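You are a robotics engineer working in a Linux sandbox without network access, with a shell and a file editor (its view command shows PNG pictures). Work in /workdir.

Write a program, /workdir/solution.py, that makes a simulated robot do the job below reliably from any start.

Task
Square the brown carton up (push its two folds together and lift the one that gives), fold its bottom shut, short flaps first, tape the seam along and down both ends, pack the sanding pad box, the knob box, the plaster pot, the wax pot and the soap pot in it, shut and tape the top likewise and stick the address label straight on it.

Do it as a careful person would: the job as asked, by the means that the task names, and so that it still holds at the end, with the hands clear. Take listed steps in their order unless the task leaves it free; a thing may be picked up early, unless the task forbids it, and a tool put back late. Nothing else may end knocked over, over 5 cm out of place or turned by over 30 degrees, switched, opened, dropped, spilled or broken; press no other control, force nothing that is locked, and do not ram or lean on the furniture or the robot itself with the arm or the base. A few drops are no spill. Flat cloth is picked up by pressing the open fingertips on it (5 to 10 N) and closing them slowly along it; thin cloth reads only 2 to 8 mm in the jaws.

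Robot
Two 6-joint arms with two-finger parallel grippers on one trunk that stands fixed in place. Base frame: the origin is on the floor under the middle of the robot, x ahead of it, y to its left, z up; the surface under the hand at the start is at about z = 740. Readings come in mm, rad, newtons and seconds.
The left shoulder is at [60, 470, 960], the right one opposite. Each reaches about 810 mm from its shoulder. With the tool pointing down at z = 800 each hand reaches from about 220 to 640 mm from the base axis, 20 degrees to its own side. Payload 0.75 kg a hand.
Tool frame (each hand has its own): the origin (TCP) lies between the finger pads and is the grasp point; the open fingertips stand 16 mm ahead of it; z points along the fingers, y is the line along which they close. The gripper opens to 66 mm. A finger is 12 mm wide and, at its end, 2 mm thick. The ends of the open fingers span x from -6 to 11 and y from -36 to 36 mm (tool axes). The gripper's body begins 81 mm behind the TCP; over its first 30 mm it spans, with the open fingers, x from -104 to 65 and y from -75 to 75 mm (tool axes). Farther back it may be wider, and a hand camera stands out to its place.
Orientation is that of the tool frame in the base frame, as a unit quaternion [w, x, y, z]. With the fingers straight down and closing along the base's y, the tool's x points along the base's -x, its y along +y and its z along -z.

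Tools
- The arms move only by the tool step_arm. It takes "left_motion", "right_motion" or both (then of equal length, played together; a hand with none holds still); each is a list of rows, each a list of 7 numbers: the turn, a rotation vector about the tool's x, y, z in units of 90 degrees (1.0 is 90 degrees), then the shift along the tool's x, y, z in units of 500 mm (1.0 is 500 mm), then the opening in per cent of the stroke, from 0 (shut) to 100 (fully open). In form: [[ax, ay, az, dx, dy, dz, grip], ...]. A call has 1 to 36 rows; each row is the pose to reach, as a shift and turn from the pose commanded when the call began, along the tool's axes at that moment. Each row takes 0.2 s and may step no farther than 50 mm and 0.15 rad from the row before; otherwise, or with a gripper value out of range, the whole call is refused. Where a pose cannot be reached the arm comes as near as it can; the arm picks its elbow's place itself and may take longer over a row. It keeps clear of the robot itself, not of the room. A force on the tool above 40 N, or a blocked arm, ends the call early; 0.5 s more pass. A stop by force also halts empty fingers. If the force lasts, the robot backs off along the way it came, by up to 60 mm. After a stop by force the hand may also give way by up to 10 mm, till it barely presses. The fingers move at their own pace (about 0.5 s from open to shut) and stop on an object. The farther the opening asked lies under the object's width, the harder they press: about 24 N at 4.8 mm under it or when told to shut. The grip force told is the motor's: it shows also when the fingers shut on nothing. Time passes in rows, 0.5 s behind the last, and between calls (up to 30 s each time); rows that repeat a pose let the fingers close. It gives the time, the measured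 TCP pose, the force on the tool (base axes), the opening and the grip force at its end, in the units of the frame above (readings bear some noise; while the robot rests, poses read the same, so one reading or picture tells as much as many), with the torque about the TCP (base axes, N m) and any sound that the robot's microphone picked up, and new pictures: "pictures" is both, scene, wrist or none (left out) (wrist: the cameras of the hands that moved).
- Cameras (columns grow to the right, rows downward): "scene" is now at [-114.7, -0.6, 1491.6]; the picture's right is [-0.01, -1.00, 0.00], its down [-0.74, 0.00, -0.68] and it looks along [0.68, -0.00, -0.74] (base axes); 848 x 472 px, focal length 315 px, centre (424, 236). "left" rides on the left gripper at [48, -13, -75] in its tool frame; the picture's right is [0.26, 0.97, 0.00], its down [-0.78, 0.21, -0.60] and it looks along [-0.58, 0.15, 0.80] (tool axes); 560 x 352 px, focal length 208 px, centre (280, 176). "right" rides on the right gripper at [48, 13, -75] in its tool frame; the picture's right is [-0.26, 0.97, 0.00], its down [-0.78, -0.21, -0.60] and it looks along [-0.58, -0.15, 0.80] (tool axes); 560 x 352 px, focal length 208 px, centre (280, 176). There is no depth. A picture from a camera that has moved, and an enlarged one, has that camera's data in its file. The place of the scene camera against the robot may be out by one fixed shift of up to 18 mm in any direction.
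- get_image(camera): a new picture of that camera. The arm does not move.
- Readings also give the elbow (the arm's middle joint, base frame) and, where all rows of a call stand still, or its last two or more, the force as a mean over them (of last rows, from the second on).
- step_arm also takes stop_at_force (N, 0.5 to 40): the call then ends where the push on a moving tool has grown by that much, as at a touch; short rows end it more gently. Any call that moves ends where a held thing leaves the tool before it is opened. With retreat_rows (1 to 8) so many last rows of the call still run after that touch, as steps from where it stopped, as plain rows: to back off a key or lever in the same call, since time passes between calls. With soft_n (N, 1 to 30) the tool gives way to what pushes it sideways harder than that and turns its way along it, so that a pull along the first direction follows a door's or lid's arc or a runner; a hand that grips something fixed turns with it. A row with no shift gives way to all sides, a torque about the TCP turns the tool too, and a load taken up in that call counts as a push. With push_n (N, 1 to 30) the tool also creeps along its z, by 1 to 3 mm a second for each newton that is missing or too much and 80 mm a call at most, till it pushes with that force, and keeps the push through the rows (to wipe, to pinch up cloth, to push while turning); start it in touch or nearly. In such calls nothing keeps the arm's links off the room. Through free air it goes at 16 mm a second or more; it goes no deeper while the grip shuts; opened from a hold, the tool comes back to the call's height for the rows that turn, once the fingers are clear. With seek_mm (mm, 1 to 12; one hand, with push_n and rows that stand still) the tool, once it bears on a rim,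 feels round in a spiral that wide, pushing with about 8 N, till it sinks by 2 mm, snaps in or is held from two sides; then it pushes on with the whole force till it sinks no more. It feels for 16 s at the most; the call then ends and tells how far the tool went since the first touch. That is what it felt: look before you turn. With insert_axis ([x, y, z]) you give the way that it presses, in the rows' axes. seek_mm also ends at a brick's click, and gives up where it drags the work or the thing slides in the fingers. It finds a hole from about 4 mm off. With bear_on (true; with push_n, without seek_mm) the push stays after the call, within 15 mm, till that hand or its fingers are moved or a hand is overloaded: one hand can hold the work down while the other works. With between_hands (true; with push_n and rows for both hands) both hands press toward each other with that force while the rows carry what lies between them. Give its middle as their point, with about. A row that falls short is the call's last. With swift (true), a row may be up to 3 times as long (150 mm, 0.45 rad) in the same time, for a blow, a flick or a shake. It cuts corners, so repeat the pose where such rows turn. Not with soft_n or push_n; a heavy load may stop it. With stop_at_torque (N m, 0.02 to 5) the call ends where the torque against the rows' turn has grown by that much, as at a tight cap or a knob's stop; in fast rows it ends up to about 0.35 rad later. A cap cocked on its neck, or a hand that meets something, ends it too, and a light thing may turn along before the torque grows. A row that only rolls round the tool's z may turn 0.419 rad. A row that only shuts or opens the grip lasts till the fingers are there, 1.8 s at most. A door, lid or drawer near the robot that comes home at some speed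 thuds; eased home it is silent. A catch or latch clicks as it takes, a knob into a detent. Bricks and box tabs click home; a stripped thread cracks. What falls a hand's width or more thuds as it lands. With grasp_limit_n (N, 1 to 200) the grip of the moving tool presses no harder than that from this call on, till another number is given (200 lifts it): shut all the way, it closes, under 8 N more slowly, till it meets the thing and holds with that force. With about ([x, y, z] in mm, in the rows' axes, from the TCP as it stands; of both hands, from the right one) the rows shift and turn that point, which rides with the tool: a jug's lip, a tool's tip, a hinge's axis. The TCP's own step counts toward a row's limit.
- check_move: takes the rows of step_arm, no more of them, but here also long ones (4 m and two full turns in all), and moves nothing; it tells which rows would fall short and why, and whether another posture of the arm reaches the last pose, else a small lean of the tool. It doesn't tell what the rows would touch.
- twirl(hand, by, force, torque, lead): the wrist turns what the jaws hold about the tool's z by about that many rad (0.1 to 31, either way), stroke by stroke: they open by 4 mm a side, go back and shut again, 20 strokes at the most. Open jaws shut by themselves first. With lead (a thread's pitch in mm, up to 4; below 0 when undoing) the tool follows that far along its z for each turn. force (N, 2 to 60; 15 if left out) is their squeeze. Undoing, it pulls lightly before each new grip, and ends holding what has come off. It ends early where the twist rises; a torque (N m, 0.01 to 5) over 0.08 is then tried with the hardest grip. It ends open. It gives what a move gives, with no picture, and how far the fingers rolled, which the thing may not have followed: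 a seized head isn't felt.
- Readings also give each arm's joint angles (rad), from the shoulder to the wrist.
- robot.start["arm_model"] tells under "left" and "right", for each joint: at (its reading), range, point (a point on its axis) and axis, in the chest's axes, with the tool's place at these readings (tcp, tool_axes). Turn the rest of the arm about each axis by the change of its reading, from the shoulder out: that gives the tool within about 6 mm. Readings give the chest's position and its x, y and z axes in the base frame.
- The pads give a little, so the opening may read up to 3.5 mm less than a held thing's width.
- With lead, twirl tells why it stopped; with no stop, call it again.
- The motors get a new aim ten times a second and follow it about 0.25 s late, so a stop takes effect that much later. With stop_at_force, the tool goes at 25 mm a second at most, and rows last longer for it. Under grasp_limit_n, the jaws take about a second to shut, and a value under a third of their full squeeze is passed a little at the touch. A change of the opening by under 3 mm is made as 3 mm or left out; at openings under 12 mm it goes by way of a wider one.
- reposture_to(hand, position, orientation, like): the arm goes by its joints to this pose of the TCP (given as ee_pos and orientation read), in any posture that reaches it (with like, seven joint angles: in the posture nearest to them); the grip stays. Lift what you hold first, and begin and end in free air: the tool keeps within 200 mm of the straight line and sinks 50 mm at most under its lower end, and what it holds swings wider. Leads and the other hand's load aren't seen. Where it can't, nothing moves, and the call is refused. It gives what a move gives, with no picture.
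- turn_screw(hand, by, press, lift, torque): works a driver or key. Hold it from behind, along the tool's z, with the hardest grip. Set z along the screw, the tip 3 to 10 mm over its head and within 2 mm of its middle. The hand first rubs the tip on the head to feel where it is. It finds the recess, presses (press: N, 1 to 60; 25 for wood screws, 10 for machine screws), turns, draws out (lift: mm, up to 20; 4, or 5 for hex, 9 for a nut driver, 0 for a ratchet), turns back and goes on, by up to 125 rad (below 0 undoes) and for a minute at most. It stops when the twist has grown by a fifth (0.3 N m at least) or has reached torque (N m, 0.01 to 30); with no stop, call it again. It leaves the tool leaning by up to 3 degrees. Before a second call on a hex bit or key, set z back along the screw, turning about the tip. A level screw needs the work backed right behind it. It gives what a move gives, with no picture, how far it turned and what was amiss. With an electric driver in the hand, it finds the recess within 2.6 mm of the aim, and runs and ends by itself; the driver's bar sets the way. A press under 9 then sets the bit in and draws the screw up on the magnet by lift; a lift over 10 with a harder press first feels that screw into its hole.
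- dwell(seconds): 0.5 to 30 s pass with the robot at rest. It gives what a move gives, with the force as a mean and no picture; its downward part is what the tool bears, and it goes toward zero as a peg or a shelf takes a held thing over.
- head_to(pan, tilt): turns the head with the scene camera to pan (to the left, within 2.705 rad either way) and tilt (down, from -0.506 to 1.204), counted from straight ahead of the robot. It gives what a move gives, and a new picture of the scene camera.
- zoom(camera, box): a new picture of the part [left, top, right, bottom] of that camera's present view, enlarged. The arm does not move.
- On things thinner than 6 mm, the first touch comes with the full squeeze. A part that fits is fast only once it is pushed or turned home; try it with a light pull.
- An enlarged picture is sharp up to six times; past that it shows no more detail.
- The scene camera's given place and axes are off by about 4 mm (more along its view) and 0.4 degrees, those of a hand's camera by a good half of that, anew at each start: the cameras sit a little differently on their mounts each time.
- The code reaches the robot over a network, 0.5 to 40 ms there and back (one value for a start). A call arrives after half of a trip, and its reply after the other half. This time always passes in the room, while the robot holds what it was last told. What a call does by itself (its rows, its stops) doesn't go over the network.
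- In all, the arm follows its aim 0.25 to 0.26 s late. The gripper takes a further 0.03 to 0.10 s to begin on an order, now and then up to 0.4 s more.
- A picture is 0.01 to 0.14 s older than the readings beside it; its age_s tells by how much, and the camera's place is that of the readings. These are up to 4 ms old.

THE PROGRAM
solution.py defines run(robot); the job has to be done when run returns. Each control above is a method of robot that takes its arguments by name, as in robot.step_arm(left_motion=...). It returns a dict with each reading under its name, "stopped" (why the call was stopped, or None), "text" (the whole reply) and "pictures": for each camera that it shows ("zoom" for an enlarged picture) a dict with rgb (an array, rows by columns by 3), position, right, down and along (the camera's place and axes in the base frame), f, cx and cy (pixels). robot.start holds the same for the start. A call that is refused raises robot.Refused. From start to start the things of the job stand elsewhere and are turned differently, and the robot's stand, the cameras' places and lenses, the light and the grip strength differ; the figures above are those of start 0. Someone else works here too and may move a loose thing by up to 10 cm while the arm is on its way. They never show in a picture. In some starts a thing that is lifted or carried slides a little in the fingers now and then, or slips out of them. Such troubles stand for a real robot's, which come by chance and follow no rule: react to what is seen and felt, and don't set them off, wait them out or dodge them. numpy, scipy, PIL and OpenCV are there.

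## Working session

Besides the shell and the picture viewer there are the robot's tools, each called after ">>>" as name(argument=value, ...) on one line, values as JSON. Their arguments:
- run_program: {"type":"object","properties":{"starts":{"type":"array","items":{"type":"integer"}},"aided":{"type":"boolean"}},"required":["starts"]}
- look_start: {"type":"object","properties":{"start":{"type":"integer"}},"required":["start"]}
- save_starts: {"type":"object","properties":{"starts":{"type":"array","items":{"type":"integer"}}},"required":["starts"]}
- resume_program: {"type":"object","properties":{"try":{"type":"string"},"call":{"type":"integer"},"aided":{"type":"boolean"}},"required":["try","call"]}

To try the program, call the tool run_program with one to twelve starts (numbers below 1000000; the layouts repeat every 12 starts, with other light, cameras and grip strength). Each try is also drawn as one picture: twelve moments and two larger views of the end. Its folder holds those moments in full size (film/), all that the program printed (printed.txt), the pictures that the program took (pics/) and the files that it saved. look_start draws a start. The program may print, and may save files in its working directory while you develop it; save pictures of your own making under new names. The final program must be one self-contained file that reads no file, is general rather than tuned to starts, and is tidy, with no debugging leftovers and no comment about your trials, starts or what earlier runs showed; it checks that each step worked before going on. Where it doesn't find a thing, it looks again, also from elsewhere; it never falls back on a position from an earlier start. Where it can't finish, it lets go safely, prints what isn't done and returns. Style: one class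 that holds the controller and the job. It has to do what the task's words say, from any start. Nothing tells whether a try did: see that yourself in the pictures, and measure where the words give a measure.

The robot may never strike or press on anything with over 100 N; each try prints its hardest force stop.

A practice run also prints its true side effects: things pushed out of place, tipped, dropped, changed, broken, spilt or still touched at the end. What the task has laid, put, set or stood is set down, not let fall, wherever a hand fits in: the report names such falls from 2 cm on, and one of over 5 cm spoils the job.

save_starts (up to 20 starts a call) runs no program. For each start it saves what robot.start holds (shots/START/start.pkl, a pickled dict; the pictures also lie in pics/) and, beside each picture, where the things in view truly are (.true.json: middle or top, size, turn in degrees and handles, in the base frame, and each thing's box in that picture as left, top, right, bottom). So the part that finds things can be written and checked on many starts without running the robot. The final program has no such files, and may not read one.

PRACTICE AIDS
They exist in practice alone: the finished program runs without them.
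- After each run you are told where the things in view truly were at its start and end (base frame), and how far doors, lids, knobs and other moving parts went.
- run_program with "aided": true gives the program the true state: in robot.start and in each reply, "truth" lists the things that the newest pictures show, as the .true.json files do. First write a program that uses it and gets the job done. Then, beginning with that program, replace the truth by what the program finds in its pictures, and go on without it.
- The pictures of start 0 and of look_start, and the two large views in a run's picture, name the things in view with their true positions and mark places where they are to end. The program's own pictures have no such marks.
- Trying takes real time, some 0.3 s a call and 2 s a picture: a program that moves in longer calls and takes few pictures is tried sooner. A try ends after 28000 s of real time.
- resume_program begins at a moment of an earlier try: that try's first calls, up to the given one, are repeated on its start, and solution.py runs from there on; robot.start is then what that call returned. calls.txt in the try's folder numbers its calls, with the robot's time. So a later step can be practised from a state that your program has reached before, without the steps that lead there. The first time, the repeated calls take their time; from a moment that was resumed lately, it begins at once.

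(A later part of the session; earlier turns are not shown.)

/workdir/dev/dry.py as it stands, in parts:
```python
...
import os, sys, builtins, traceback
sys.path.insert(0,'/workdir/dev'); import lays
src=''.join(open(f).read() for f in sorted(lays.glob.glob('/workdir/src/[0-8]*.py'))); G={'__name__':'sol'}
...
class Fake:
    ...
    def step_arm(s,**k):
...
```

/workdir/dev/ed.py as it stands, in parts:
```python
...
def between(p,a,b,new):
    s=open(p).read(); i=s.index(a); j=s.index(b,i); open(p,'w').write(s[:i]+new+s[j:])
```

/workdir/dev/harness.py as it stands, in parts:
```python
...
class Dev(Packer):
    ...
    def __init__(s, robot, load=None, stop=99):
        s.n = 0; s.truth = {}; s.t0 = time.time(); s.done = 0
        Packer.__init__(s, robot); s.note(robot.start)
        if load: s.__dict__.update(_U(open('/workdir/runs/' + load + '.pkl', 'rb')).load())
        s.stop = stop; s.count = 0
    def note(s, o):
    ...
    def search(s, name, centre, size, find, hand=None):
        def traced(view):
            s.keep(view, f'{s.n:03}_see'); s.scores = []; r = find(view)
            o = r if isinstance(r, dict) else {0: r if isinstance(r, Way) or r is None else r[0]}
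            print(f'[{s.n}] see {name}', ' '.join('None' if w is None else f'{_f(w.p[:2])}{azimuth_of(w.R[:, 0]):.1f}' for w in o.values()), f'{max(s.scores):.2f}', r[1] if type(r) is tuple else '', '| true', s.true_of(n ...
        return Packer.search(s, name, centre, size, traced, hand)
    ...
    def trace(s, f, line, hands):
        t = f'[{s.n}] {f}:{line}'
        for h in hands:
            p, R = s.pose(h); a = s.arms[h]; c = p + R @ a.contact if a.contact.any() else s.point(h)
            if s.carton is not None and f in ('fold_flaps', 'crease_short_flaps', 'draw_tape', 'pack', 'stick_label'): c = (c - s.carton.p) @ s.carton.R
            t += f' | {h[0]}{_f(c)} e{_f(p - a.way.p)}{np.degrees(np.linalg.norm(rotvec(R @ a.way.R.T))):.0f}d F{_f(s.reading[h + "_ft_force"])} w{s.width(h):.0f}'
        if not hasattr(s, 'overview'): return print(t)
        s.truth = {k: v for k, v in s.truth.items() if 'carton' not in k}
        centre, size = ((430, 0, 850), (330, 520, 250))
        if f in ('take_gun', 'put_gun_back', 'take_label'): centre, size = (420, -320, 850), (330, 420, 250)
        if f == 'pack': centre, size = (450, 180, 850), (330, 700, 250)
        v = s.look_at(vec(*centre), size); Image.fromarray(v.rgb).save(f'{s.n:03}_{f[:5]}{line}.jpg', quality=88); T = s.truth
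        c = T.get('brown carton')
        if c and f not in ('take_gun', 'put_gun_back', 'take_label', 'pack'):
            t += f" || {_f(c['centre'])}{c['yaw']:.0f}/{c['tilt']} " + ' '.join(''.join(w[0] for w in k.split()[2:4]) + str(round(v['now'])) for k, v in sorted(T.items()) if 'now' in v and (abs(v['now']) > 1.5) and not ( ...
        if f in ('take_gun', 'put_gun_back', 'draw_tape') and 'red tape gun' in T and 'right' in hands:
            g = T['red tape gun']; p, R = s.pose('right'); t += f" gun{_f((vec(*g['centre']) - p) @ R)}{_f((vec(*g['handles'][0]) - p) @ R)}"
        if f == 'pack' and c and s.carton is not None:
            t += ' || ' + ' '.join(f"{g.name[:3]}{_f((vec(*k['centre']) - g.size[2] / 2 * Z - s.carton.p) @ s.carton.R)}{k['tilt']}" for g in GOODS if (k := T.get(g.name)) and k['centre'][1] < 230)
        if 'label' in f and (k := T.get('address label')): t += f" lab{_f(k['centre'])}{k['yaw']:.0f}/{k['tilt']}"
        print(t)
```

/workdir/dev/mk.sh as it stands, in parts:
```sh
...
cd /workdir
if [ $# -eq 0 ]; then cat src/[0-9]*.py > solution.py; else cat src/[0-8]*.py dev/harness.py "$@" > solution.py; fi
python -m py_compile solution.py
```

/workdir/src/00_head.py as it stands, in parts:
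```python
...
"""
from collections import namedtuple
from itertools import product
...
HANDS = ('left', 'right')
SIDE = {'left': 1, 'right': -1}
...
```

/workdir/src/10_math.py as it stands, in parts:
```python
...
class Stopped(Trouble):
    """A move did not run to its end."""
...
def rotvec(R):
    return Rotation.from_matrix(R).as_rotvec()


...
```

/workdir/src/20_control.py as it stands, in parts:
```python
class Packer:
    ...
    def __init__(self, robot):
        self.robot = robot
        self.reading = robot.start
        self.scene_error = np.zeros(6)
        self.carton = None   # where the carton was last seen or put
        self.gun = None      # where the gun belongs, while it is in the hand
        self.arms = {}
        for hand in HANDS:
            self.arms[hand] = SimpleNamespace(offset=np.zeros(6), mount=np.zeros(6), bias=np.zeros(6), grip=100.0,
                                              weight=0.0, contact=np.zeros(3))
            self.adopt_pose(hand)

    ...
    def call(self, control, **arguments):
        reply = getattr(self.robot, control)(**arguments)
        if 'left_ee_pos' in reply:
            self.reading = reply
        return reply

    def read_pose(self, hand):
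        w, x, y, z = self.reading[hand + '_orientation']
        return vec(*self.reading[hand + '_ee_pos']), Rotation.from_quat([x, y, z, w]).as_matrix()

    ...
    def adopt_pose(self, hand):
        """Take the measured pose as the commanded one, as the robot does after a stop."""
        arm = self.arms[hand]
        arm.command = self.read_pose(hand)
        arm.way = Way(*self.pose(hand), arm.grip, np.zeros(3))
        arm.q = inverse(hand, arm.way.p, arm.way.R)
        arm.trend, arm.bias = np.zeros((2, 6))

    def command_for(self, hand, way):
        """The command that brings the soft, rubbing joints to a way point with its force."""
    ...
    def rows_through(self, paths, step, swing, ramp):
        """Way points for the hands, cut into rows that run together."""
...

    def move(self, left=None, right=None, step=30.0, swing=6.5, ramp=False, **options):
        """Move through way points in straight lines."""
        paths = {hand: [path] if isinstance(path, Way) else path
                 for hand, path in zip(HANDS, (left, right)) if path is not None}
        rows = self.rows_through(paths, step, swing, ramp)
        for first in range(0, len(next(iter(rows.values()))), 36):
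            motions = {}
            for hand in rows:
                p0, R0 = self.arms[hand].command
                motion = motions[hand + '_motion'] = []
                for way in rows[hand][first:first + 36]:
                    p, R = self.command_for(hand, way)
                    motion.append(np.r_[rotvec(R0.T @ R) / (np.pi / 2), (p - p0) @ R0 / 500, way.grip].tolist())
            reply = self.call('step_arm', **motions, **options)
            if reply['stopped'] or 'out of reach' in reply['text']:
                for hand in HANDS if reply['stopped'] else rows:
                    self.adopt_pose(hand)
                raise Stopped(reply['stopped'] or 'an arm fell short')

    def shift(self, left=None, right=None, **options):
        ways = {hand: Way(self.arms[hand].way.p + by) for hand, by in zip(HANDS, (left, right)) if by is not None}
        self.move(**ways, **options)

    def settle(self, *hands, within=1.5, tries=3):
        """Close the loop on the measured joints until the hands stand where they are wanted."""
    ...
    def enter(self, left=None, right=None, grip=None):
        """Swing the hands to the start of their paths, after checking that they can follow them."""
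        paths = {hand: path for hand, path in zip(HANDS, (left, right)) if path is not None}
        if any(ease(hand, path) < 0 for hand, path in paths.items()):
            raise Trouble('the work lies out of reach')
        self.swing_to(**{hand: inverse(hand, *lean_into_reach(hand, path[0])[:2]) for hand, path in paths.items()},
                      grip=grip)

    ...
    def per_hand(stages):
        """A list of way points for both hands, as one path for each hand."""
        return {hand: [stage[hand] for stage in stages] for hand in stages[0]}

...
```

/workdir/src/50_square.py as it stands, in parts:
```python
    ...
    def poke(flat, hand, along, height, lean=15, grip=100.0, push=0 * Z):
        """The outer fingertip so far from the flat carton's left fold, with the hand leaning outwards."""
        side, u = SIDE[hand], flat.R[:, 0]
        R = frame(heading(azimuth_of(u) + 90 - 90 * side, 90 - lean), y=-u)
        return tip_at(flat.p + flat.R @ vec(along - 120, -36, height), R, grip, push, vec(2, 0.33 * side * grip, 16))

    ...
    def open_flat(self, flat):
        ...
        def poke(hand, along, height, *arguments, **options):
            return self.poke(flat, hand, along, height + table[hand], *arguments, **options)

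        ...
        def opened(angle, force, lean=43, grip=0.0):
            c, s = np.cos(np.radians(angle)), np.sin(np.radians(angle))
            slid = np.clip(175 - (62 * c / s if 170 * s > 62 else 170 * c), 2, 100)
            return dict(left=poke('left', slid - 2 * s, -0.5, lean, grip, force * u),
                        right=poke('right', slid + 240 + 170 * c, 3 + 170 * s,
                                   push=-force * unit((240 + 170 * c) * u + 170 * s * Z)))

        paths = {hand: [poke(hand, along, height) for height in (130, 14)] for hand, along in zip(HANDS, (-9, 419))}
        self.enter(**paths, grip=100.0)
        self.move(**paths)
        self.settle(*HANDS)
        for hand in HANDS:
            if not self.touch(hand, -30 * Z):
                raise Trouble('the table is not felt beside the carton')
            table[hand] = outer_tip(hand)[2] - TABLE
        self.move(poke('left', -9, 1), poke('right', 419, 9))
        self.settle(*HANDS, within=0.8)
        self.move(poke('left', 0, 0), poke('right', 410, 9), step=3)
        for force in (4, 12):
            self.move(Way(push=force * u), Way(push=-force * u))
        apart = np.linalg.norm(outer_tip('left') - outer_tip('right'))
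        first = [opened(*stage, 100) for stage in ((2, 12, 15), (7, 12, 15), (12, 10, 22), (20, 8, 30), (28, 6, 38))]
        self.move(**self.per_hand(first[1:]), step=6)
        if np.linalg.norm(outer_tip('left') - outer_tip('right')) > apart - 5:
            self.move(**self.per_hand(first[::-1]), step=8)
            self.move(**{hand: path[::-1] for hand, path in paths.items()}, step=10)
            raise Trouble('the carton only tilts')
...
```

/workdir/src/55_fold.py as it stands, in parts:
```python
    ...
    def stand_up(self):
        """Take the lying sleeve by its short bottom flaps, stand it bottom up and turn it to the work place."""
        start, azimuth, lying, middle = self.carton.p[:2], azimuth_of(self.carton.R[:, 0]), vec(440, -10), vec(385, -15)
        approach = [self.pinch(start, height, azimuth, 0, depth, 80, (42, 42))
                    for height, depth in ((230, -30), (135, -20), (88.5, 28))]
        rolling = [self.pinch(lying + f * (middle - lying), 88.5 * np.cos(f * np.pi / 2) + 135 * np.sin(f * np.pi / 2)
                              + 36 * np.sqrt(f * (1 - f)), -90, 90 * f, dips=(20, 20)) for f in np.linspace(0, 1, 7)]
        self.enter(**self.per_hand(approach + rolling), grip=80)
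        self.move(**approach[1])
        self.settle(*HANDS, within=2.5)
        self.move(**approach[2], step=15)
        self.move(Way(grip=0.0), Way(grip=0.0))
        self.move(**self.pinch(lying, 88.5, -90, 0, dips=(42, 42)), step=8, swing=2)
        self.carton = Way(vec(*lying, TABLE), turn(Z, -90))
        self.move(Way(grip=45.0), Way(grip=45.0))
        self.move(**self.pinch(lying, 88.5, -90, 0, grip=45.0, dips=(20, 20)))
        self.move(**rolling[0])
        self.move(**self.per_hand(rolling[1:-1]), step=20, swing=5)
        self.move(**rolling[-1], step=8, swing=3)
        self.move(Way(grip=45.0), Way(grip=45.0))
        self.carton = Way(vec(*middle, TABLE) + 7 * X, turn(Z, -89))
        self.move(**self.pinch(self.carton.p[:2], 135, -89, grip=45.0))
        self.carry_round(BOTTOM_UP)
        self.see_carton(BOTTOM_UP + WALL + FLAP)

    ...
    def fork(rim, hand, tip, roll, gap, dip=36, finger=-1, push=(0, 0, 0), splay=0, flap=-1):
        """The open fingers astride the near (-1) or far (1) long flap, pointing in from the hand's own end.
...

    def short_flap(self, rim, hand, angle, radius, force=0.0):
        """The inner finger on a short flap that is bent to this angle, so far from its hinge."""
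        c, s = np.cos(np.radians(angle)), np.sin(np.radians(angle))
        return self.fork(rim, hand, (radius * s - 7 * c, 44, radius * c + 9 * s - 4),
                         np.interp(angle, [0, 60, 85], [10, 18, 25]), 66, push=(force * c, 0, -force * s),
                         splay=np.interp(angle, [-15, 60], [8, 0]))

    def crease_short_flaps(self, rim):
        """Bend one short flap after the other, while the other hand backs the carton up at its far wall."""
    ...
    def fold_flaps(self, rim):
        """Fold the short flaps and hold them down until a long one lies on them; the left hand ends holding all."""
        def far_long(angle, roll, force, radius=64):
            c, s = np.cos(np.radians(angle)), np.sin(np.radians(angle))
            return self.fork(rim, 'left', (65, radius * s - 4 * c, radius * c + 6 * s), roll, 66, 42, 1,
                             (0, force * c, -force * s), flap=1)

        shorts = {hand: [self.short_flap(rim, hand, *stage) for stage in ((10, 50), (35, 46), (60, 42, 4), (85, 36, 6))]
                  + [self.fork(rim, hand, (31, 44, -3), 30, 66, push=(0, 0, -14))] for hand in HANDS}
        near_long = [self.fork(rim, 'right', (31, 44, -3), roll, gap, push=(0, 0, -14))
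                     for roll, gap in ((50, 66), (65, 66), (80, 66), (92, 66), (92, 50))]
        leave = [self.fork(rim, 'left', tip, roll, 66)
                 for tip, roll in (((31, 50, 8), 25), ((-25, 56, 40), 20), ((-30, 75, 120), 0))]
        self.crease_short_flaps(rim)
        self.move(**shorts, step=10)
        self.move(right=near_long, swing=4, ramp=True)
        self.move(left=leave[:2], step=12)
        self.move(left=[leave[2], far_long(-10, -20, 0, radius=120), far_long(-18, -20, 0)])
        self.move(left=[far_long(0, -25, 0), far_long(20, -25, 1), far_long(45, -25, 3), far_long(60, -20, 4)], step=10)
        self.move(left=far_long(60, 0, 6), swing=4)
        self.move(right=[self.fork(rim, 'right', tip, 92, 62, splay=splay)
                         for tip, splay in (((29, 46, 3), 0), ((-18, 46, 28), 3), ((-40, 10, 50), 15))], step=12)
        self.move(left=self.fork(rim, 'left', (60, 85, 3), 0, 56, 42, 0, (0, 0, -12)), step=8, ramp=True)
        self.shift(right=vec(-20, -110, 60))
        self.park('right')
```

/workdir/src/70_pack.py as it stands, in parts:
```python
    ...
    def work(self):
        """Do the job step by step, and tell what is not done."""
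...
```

```bash
cd /workdir; cat > dev/lg.sh <<'E'
#!/bin/bash
# lg.sh run start from-pattern [lines]
sed -n "/$3/,\$p" /workdir/runs/$1_start$2/log.txt | grep -v "^Not done" | sed 's/ w66//g; s/crease_short_flaps/crease/; s/fold_flaps/fold/; s/open_flat/open/; s/; the commanded.*//' | cut -c1-${W:-175} | head -n ${4:-40}
E
chmod +x dev/lg.sh; dev/lg.sh 058 9 'open_flat:1[0-9]' 30; dev/lg.sh 058 7 'step 3'; dev/lg.sh 058 4 'step 4'
```

```text
[61] open:19 | l(391,151,767) e(-4,-2,4)1d F(1,-0,1) | r(354,-211,764) e(-2,-1,1)0d F(2,0,1) || (422,47,742)-97/0 lw2
   [66] STOPPED stopped in row 7 (left hand): the force on the tool changed by as much as was asked
[66] open:22 | l(393,153,749) e(0,0,0)0d F(-1,1,2) || (422,47,742)-97/0 lw2
   [68] STOPPED stopped in row 7 (right hand): the force on the tool changed by as much as was asked
[68] open:22 | r(357,-208,750) e(0,0,0)0d F(0,0,4) || (422,47,742)-97/0 lw2
[70] open:25 | l(394,152,750) e(-1,0,-1)0d F(-1,2,-0) | r(356,-211,757) e(-0,-1,-1)0d F(2,0,-4) || (422,47,742)-97/0 lw2
[75] open:27 | l(396,150,749) e(3,7,-0)1d F(-6,7,6) | r(356,-203,758) e(-1,-2,-1)0d F(-3,-2,2) || (422,47,742)-97/0 lw2
[77] open:29 | l(395,145,749) e(1,2,0)0d F(-3,11,6) | r(353,-198,757) e(-4,3,-1)0d F(-4,-6,2) || (423,49,742)-97/0 lw2
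[79] open:29 | l(394,144,749) e(1,1,-0)1d F(-3,22,6) | r(352,-198,757) e(-5,3,-2)1d F(-2,-16,4) || (422,48,742)-97/0 lw2
[81] open:32 | l(399,102,762) e(10,10,1)2d F(-2,15,6) | r(350,-237,832) e(-3,2,-1)1d F(4,-4,-2) || (423,1,763)-98/10 lw2
[83] open:34 | l(390,135,750) e(-3,-3,1)1d F(0,17,6) | r(351,-208,758) e(-5,-2,-1)1d F(-2,-19,9) || (419,39,742)-97/0 lw2
[85] open:35 | l(393,154,874) e(-1,2,-5)1d F(-1,0,-4) | r(354,-213,878) e(-2,-3,-0)1d F(0,-0,-3) || (417,42,742)-96/0 lw3
Trying to square the carton up: the carton only tilts.
== FAILED square the carton up
[86] fail:0 | l(393,154,874) e(-1,2,-5)1d F(-1,0,-4) | r(354,-213,878) e(-2,-3,-0)1d F(0,-0,-3) || (417,42,742)-96/0 lw3
== step 3 stand the carton bottom up
[107] stand_up:8 | l(292,95,876) e(-1,2,1)1d F(-0,-0,3) w53 | r(277,-151,877) e(-3,-1,2)0d F(-1,1,2) w53 || (430,-38,742)-92/0 lw94
[111] stand_up:10 | l(340,93,828) e(-1,2,-0)1d F(-1,4,2) w53 | r(331,-153,827) e(3,-1,-1)0d F(-1,-4,2) w53 || (430,-38,742)-92/0 lw94
[113] stand_up:11 | l(340,92,828) e(-1,0,-1)1d F(-3,5,2) w2 | r(332,-152,827) e(4,-0,-1)0d F(-2,-2,2) w3 || (431,-33,742)-92/0 lw90
[115] stand_up:12 | l(338,111,828) e(1,-0,-0)0d F(3,-6,-4) w2 | r(339,-133,827) e(2,-1,-1)0d F(-2,-5,2) w3 || (433,-8,742)-89/0 lw90
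[117] stand_up:14 | l(338,112,828) e(1,0,-0)1d F(1,-5,-3) w29 | r(339,-133,827) e(2,-1,-1)0d F(1,1,-1) w29 || (433,-7,742)-89/0 lw90
[119] stand_up:15 | l(338,111,829) e(1,-1,1)1d F(-1,2,3) w29 | r(341,-131,827) e(4,1,-1)0d F(1,-1,3) w29 || (433,-7,742)-89/0 lw90
[121] stand_up:16 | l(338,111,830) e(1,-1,1)1d F(0,2,1) w2 | r(341,-132,827) e(4,-0,-1)0d F(1,-2,2) w3 || (433,-7,742)-89/0 lw90
[123] stand_up:17 | l(365,107,1004) e(-3,-0,-2)1d F(-7,5,-3) w2 | r(370,-137,1005) e(2,-1,-2)0d F(-5,-6,-3) w3 || (305,-12,886)-88/75 lw88
[125] stand_up:18 | l(384,106,978) e(-1,-1,-0)1d F(-8,7,-4) w2 | r(387,-138,975) e(2,-1,-3)0d F(-8,-6,-4) w3 || (294,-13,877)-88/90 lw88
[127] stand_up:19 | l(384,106,977) e(-1,-1,-1)1d F(-5,5,-2) w29 | r(388,-138,975) e(2,-1,-3)0d F(-8,-6,-3) w29 || (294,-13,876)-88/90 lw88
[129] stand_up:21 | l(389,105,976) e(-1,-1,-2)0d F(8,-8,2) w29 | r(397,-136,978) e(3,1,0)0d F(5,6,2) w29 || (294,-13,876)-88/90 lw88
[131] carry_round:5 | l(389,106,976) e(-1,-1,-2)0d F(4,-5,0) w2 | r(398,-138,979) e(3,-1,0)0d F(3,3,1) w3 || (294,-14,877)-87/90 lw88
[133] carry_round:6 | l(303,35,989) e(-0,2,-2)1d F(-4,8,-4) w2 | r(492,-118,989) e(-0,2,-2)0d F(-8,-5,-3) w3 || (333,-112,888)-39/90 lw90
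[135] carry_round:8 | l(303,33,981) e(-0,0,4)1d F(1,-2,4) w2 | r(494,-119,979) e(1,1,1)1d F(-0,2,5) w3 || (334,-113,879)-38/90 lb-2 lw89
[137] carry_round:9 | l(303,33,977) e(-1,0,-0)1d F(2,-2,1) w40 | r(494,-119,979) e(1,1,1)1d F(-0,-1,-1) w40 || (332,-112,876)-38/90 lw89
[139] carry_round:10 | l(303,31,1053) e(-0,-1,-3)1d F(-5,11,-6) w40 | r(495,-122,1053) e(3,-1,-3)0d F(-8,-6,-4) w40 || (332,-112,876)-38/90 lw89
[142] see carton (391,-43)-39.3 0.53  | true (387,-44)-38.0
== saved c3 at call 142 t 205.8 wall 513
== step 4 shut and tape the bottom
[143] see carton (391,-43)-39.6 0.52  | true (387,-44)-38.0
[145] crease:10 | l(-129,-75,186) e(-1,-2,0)1d F(-1,-1,2) | r(138,-74,247) e(5,-5,-3)1d F(3,1,2) || (332,-112,876)-38/90 lw89
[150] crease:12 | l(-121,-68,184) e(3,4,-1)1d F(-2,5,1) | r(62,-70,214) e(5,-2,-7)1d F(3,-1,3) || (307,-67,876)-22/90 lw44 rb2
[152] crease:13 | l(-132,-73,186) e(-2,1,-0)0d F(1,-6,-1) | r(110,-72,240) e(0,1,-3)0d F(-9,-3,-1) || (341,-100,876)-22/90 lw64
[154] crease:10 | l(-135,-70,247) e(-2,5,-3)0d F(1,1,-4) | r(129,-70,185) e(1,3,-1)0d F(1,1,2) || (344,-100,876)-21/90 lw64
[159] crease:12 | l(-58,-69,212) e(1,3,-9)1d F(-2,6,1) | r(111,-69,185) e(-4,8,-1)1d F(10,5,-2) || (346,-195,877)27/90 lb2 lw49
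[161] crease:13 | l(-109,-74,239) e(1,-1,-4)0d F(0,-7,-2) | r(128,-74,184) e(-2,1,-2)1d F(-10,-2,-1) || (338,-185,878)19/88 lw69
[163] fold:14 | l(-81,-75,199) e(-5,-3,3)2d F(-1,-4,16) | r(89,-78,173) e(2,-12,-22)5d F(-1,-2,0) || (333,-187,877)28/90 bb-7 lb-5 lw50
[165] fold:15 | r(86,-49,175) e(3,-14,-27)5d F(-10,-5,-0) w50 || (309,-177,877)30/90 bb-9 lb-6 lw40
[167] fold:16 | l(-136,-59,237) e(2,-1,1)0d F(0,-6,-2) || (324,-149,885)24/88 lw66
[169] fold:17 | l(-46,81,256) e(3,2,3)1d F(1,1,3) || (313,-135,876)19/90 
[171] fold:18 | l(-45,10,241) e(8,5,9)4d F(-2,11,11) || (325,-168,876)25/90 bb9 ft2
[173] fold:19 | l(-50,4,245) e(7,1,22)4d F(2,2,16) || (293,-160,882)10/93 bb14
[175] fold:20 | r(144,-70,261) e(0,-1,-1)0d F(11,4,0) w62 || (294,-165,886)7/94 bb16 bt12 lw79
[177] fold:22 | l(-58,-7,204) e(-3,-6,15)2d F(-2,1,19) w57 || (301,-122,886)-7/100 bb66 bt39 lb-2 lw93
   [179] STOPPED stopped in row 1 (left hand): the held thing left the tool
[179] fold:23 | r(146,-74,263) e(0,0,0)0d F(4,2,2) w62 || (297,-110,903)-5/106 bb93 bt31 lw90
Trying to shut and tape the bottom: stopped in row 1 (left hand): the held thing left the tool
== FAILED shut and tape the bottom
[180] fail:0 | l(346,-3,923) e(0,0,0)0d F(0,-0,3) w56 | r(456,-194,1003) e(0,0,0)0d F(4,2,2) w62 || (297,-110,903)-5/106 bb93 bt31 lw90
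== step 4 shut and tape the bottom
[141] see carton (410,-37)-39.3 0.56  | true (412,-43)-39.0
[146] carry_round:5 | l(317,40,977) e(2,0,-2)1d F(5,-8,1) w2 | r(505,-114,982) e(2,-0,3)1d F(-0,-0,3) w2 || (358,-111,877)-38/90 lw90
[148] carry_round:6 | l(307,33,991) e(4,0,0)1d F(-3,6,-2) w2 | r(495,-121,990) e(3,-1,-0)1d F(8,6,1) w2 || (347,-118,888)-38/90 lw90
[150] carry_round:8 | l(306,32,980) e(3,-1,2)0d F(1,-3,4) w2 | r(495,-120,982) e(2,0,4)1d F(4,2,8) w2 || (347,-118,878)-38/90 lw89
[152] carry_round:9 | l(306,31,975) e(3,-1,-3)1d F(4,-7,2) w39 | r(494,-121,980) e(1,-1,2)1d F(1,1,1) w39 || (346,-118,876)-38/90 lw89
[154] carry_round:10 | l(307,31,1056) e(3,-2,-1)1d F(-5,8,-4) w39 | r(495,-122,1057) e(2,-2,0)1d F(-8,-5,-3) w39 || (346,-118,876)-38/90 lw89
[157] see carton (399,-44)-38.7 0.56  | true (400,-50)-38.0
[159] crease:10 | l(-129,-73,186) e(1,-1,1)1d F(0,-2,2) | r(135,-72,248) e(4,-2,-2)1d F(11,2,-0) || (346,-118,876)-38/90 lw89
[162] crease:12 | l(-118,-70,183) e(4,0,-3)1d F(-2,2,1) | r(59,-70,225) e(2,0,4)1d F(3,-0,6) || (347,-120,876)-37/90 lw89 rb67
[164] crease:13 | l(-128,-72,184) e(2,-1,-1)1d F(2,-6,-1) | r(110,-72,246) e(-0,1,3)1d F(-10,-3,-2) || (346,-120,876)-37/90 ft2 lw89 rb32
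[166] crease:10 | l(-130,-71,248) e(2,1,-3)1d F(1,0,-4) | r(130,-71,190) e(1,2,5)1d F(1,1,2) || (346,-120,876)-37/90 ft2 lw89 rb32
[169] crease:12 | l(-58,-71,221) e(0,1,0)1d F(-3,7,5) | r(120,-72,184) e(0,1,-1)1d F(7,-1,-2) || (344,-120,876)-37/90 lb70 lw88 rb32
[171] crease:13 | l(-108,-74,244) e(1,-2,1)1d F(2,-6,-1) | r(129,-72,186) e(-1,2,0)1d F(-9,-3,-1) || (344,-118,876)-37/90 ft2 lb33 lw88 rb32
[173] fold:14 | l(-76,-67,195) e(4,-1,-1)1d F(2,-7,14) w65 | r(75,-71,194) e(-4,2,-2)3d F(-5,0,14) w65 || (343,-120,876)-38/90 fb5 lb107 lw88 rb108
[175] fold:15 | r(66,-43,202) e(-8,4,-1)3d F(-12,-4,19) w51 || (344,-118,876)-38/90 fb60 lb107 lw88 rb100
   [177] STOPPED stopped in row 7 (right hand): the held thing left the tool
[177] fold:16 | l(-113,-61,223) e(0,0,0)0d F(-0,0,1) || (348,-116,876)-39/90 fb62 lb88 lw90 rb102
Trying to shut and tape the bottom: stopped in row 7 (right hand): the held thing left the tool
== FAILED shut and tape the bottom
[178] fail:0 | l(272,-21,963) e(0,0,0)0d F(-0,0,1) | r(427,-120,941) e(0,0,0)0d F(5,1,4) w49 || (348,-116,876)-39/90 fb61 lb88 lw90 rb102
```

```bash
cd /workdir; grep -h "held thing" runs/058_start4/log.txt | head -2
python - <<'E'
import sys; sys.path.insert(0,'/workdir/dev'); from ed import *
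p='src/55_fold.py'
between(p,"    def short_flap(","        near_long = ",'''    def spread_long_flaps(self, rim):
        """Bend the long flaps outwards a little, so that the corners of the short ones pass between them."""
        path = [{hand: self.fork(rim, hand, (127, inside, up), 0, 66, 52, 1, flap=SIDE[hand]) for hand in HANDS}
                for inside, up in ((20, 135), (16, 66), (-4, 66), (-30, 58), (-4, 66), (16, 66), (20, 135))]
        self.enter(**self.per_hand(path), grip=100.0)
        self.move(**path[1], step=20)
        self.settle(*HANDS, within=3)
        self.move(**self.per_hand(path[2:4]), step=6)
        self.move(**self.per_hand(path[4:]), step=12)

    def fold_flaps(self, rim):
        """Fold the short flaps and hold them down until a long one lies on them; the left hand ends holding all."""
        def both(*arguments, **options):
            return {hand: self.fork(rim, hand, *arguments, **options) for hand in HANDS}

        def short(angle, radius, roll, force=0.0):
            c, s = np.cos(np.radians(angle)), np.sin(np.radians(angle))
            return both((radius * s - 7 * c, 44, radius * c + 9 * s - 4), roll, 66, push=(force * c, 0, -force * s),
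                        splay=np.interp(angle, [-15, 60], [8, 0]))

        def far_long(angle, roll, force, radius=64):
            c, s = np.cos(np.radians(angle)), np.sin(np.radians(angle))
            return self.fork(rim, 'left', (65, radius * s - 4 * c, radius * c + 6 * s), roll, 66, 42, 1,
                             (0, force * c, -force * s), flap=1)

        shorts = [short(-8, 135, 5), short(-12, 62, 10), short(0, 62, 10), short(30, 58, 12, 3), short(60, 48, 18, 4),
                  short(85, 38, 25, 6), both((31, 44, -3), 30, 66, push=(0, 0, -14))]
''')
sub(p,'''        self.crease_short_flaps(rim)
        self.move(**shorts, step=10)
''','''        self.spread_long_flaps(rim)
        self.move(**self.per_hand(shorts[:2]))
        self.settle(*HANDS, within=2.5)
        self.move(**self.per_hand(shorts[2:]), step=10)
''')
sub(p,"+ 7 * X, turn","+ 5 * X, turn")
p='src/50_square.py'
sub(p,"slid - 2 * s, -0.5, lean","slid - 2 * s, 3 - min(angle / 4, 4), lean")
sub(p,"3 + 170 * s,","4 + 170 * s,")
sub(p,'''        self.move(poke('left', -9, 1), poke('right', 419, 9))
        self.settle(*HANDS, within=0.8)
        self.move(poke('left', 0, 0), poke('right', 410, 9), step=3)
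''','''        for off in (9, 1):
            self.move(poke('left', -off, 3), poke('right', 410 + off, 10), step=3)
            self.settle(*HANDS, within=0.8)
''')
p='src/20_control.py'
between(p,"        rows = self.rows_through(paths, step, swing, ramp)\n        for first","    def shift(",'''        rows = self.rows_through(paths, step, swing, ramp)
        while count := min(map(len, rows.values())):
            motions = {hand + '_motion': self.motion(hand, ways[:36]) for hand, ways in rows.items()}
            reply, done = self.call('step_arm', **motions, **options), 36
            lost = re.search(r'row (\\d+) \\((\\w+) hand\\): the held thing left', reply['stopped'] or '')
            if lost and not self.arms[lost[2]].load:   # only a flap has left the open fingers
                rows = {hand: rows.get(hand, count * [arm.way]) for hand, arm in self.arms.items()}
                done = max(int(lost[1]) - 2, 0)
                for hand, arm in self.arms.items():
                    arm.command = self.read_pose(hand)
            elif reply['stopped'] or 'out of reach' in reply['text']:
                for hand in HANDS if reply['stopped'] else rows:
                    self.adopt_pose(hand)
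                raise Stopped(reply['stopped'] or 'an arm fell short')
            rows = {hand: ways[done:] for hand, ways in rows.items()}

''')
sub(p,"    def move(self, left",'''    def motion(self, hand, ways):
        """Way points as the rows of step_arm."""
        p0, R0 = self.arms[hand].command
        commands = [(*self.command_for(hand, way), way.grip) for way in ways]
        return [np.r_[rotvec(R0.T @ R) / (np.pi / 2), (p - p0) @ R0 / 500, grip].tolist() for p, R, grip in commands]

    def move(self, left''')
sub(p,"weight=0.0, contact=np.zeros(3))","load=None, weight=0.0, contact=np.zeros(3))")
sub('src/00_head.py',"from collections","import re\nfrom collections")
p='dev/harness.py'
s=open(p).read().replace('crease_short_flaps','spread_long_flaps').replace("        s.stop = stop;","        for a in s.arms.values(): a.__dict__.setdefault('load', None)\n        s.stop = stop;"); open(p,'w').write(s)
sub('dev/lg.sh','s/crease_short_flaps/crease/','s/spread_long_flaps/spread/')
sub(p,"abs(v['now']) > 1.5","abs(v['now']) > 0.7")
sub(p,"w[0] for w in k.split()[2:4]) + str(round(v['now']))","w[0] for w in k.split()[2:4]) + str(round(v['now'], 1 if abs(v['now']) < 4 else None))")
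E
python dev/dry.py 0 | grep -v "goal\|limit6\|pack:\|deck"; grep saved runs/058_start7/log.txt
cat > dev/e2.py <<'E'
def run(robot):
    Dev(robot,load='058_start7/c3',stop=5).work()
E
dev/mk.sh dev/e2.py
```

```text
   [177] STOPPED stopped in row 7 (right hand): the held thing left the tool; the commanded pose is now the measured one
Trying to shut and tape the bottom: stopped in row 7 (right hand): the held thing left the tool; the commanded pose is now the measured one.
bottom spread_long_flaps:959 HANDS 0:1
bottom spread_long_flaps:960 HANDS 0:-4
bottom spread_long_flaps:962 HANDS 0:-8
bottom spread_long_flaps:963 HANDS 0:-4
bottom draw_tape:1085 HANDS 0:13
he top spread_long_flaps:959 HANDS 0:1
he top spread_long_flaps:960 HANDS 0:-4
he top spread_long_flaps:962 HANDS 0:-8
he top spread_long_flaps:963 HANDS 0:-4
he top draw_tape:1077 right leaflet swing 0:14
he top draw_tape:1085 HANDS 0:13
== saved c1 at call 38 t 48.3 wall 134
== saved c2 at call 105 t 164.6 wall 386
== saved c3 at call 142 t 205.8 wall 513
```

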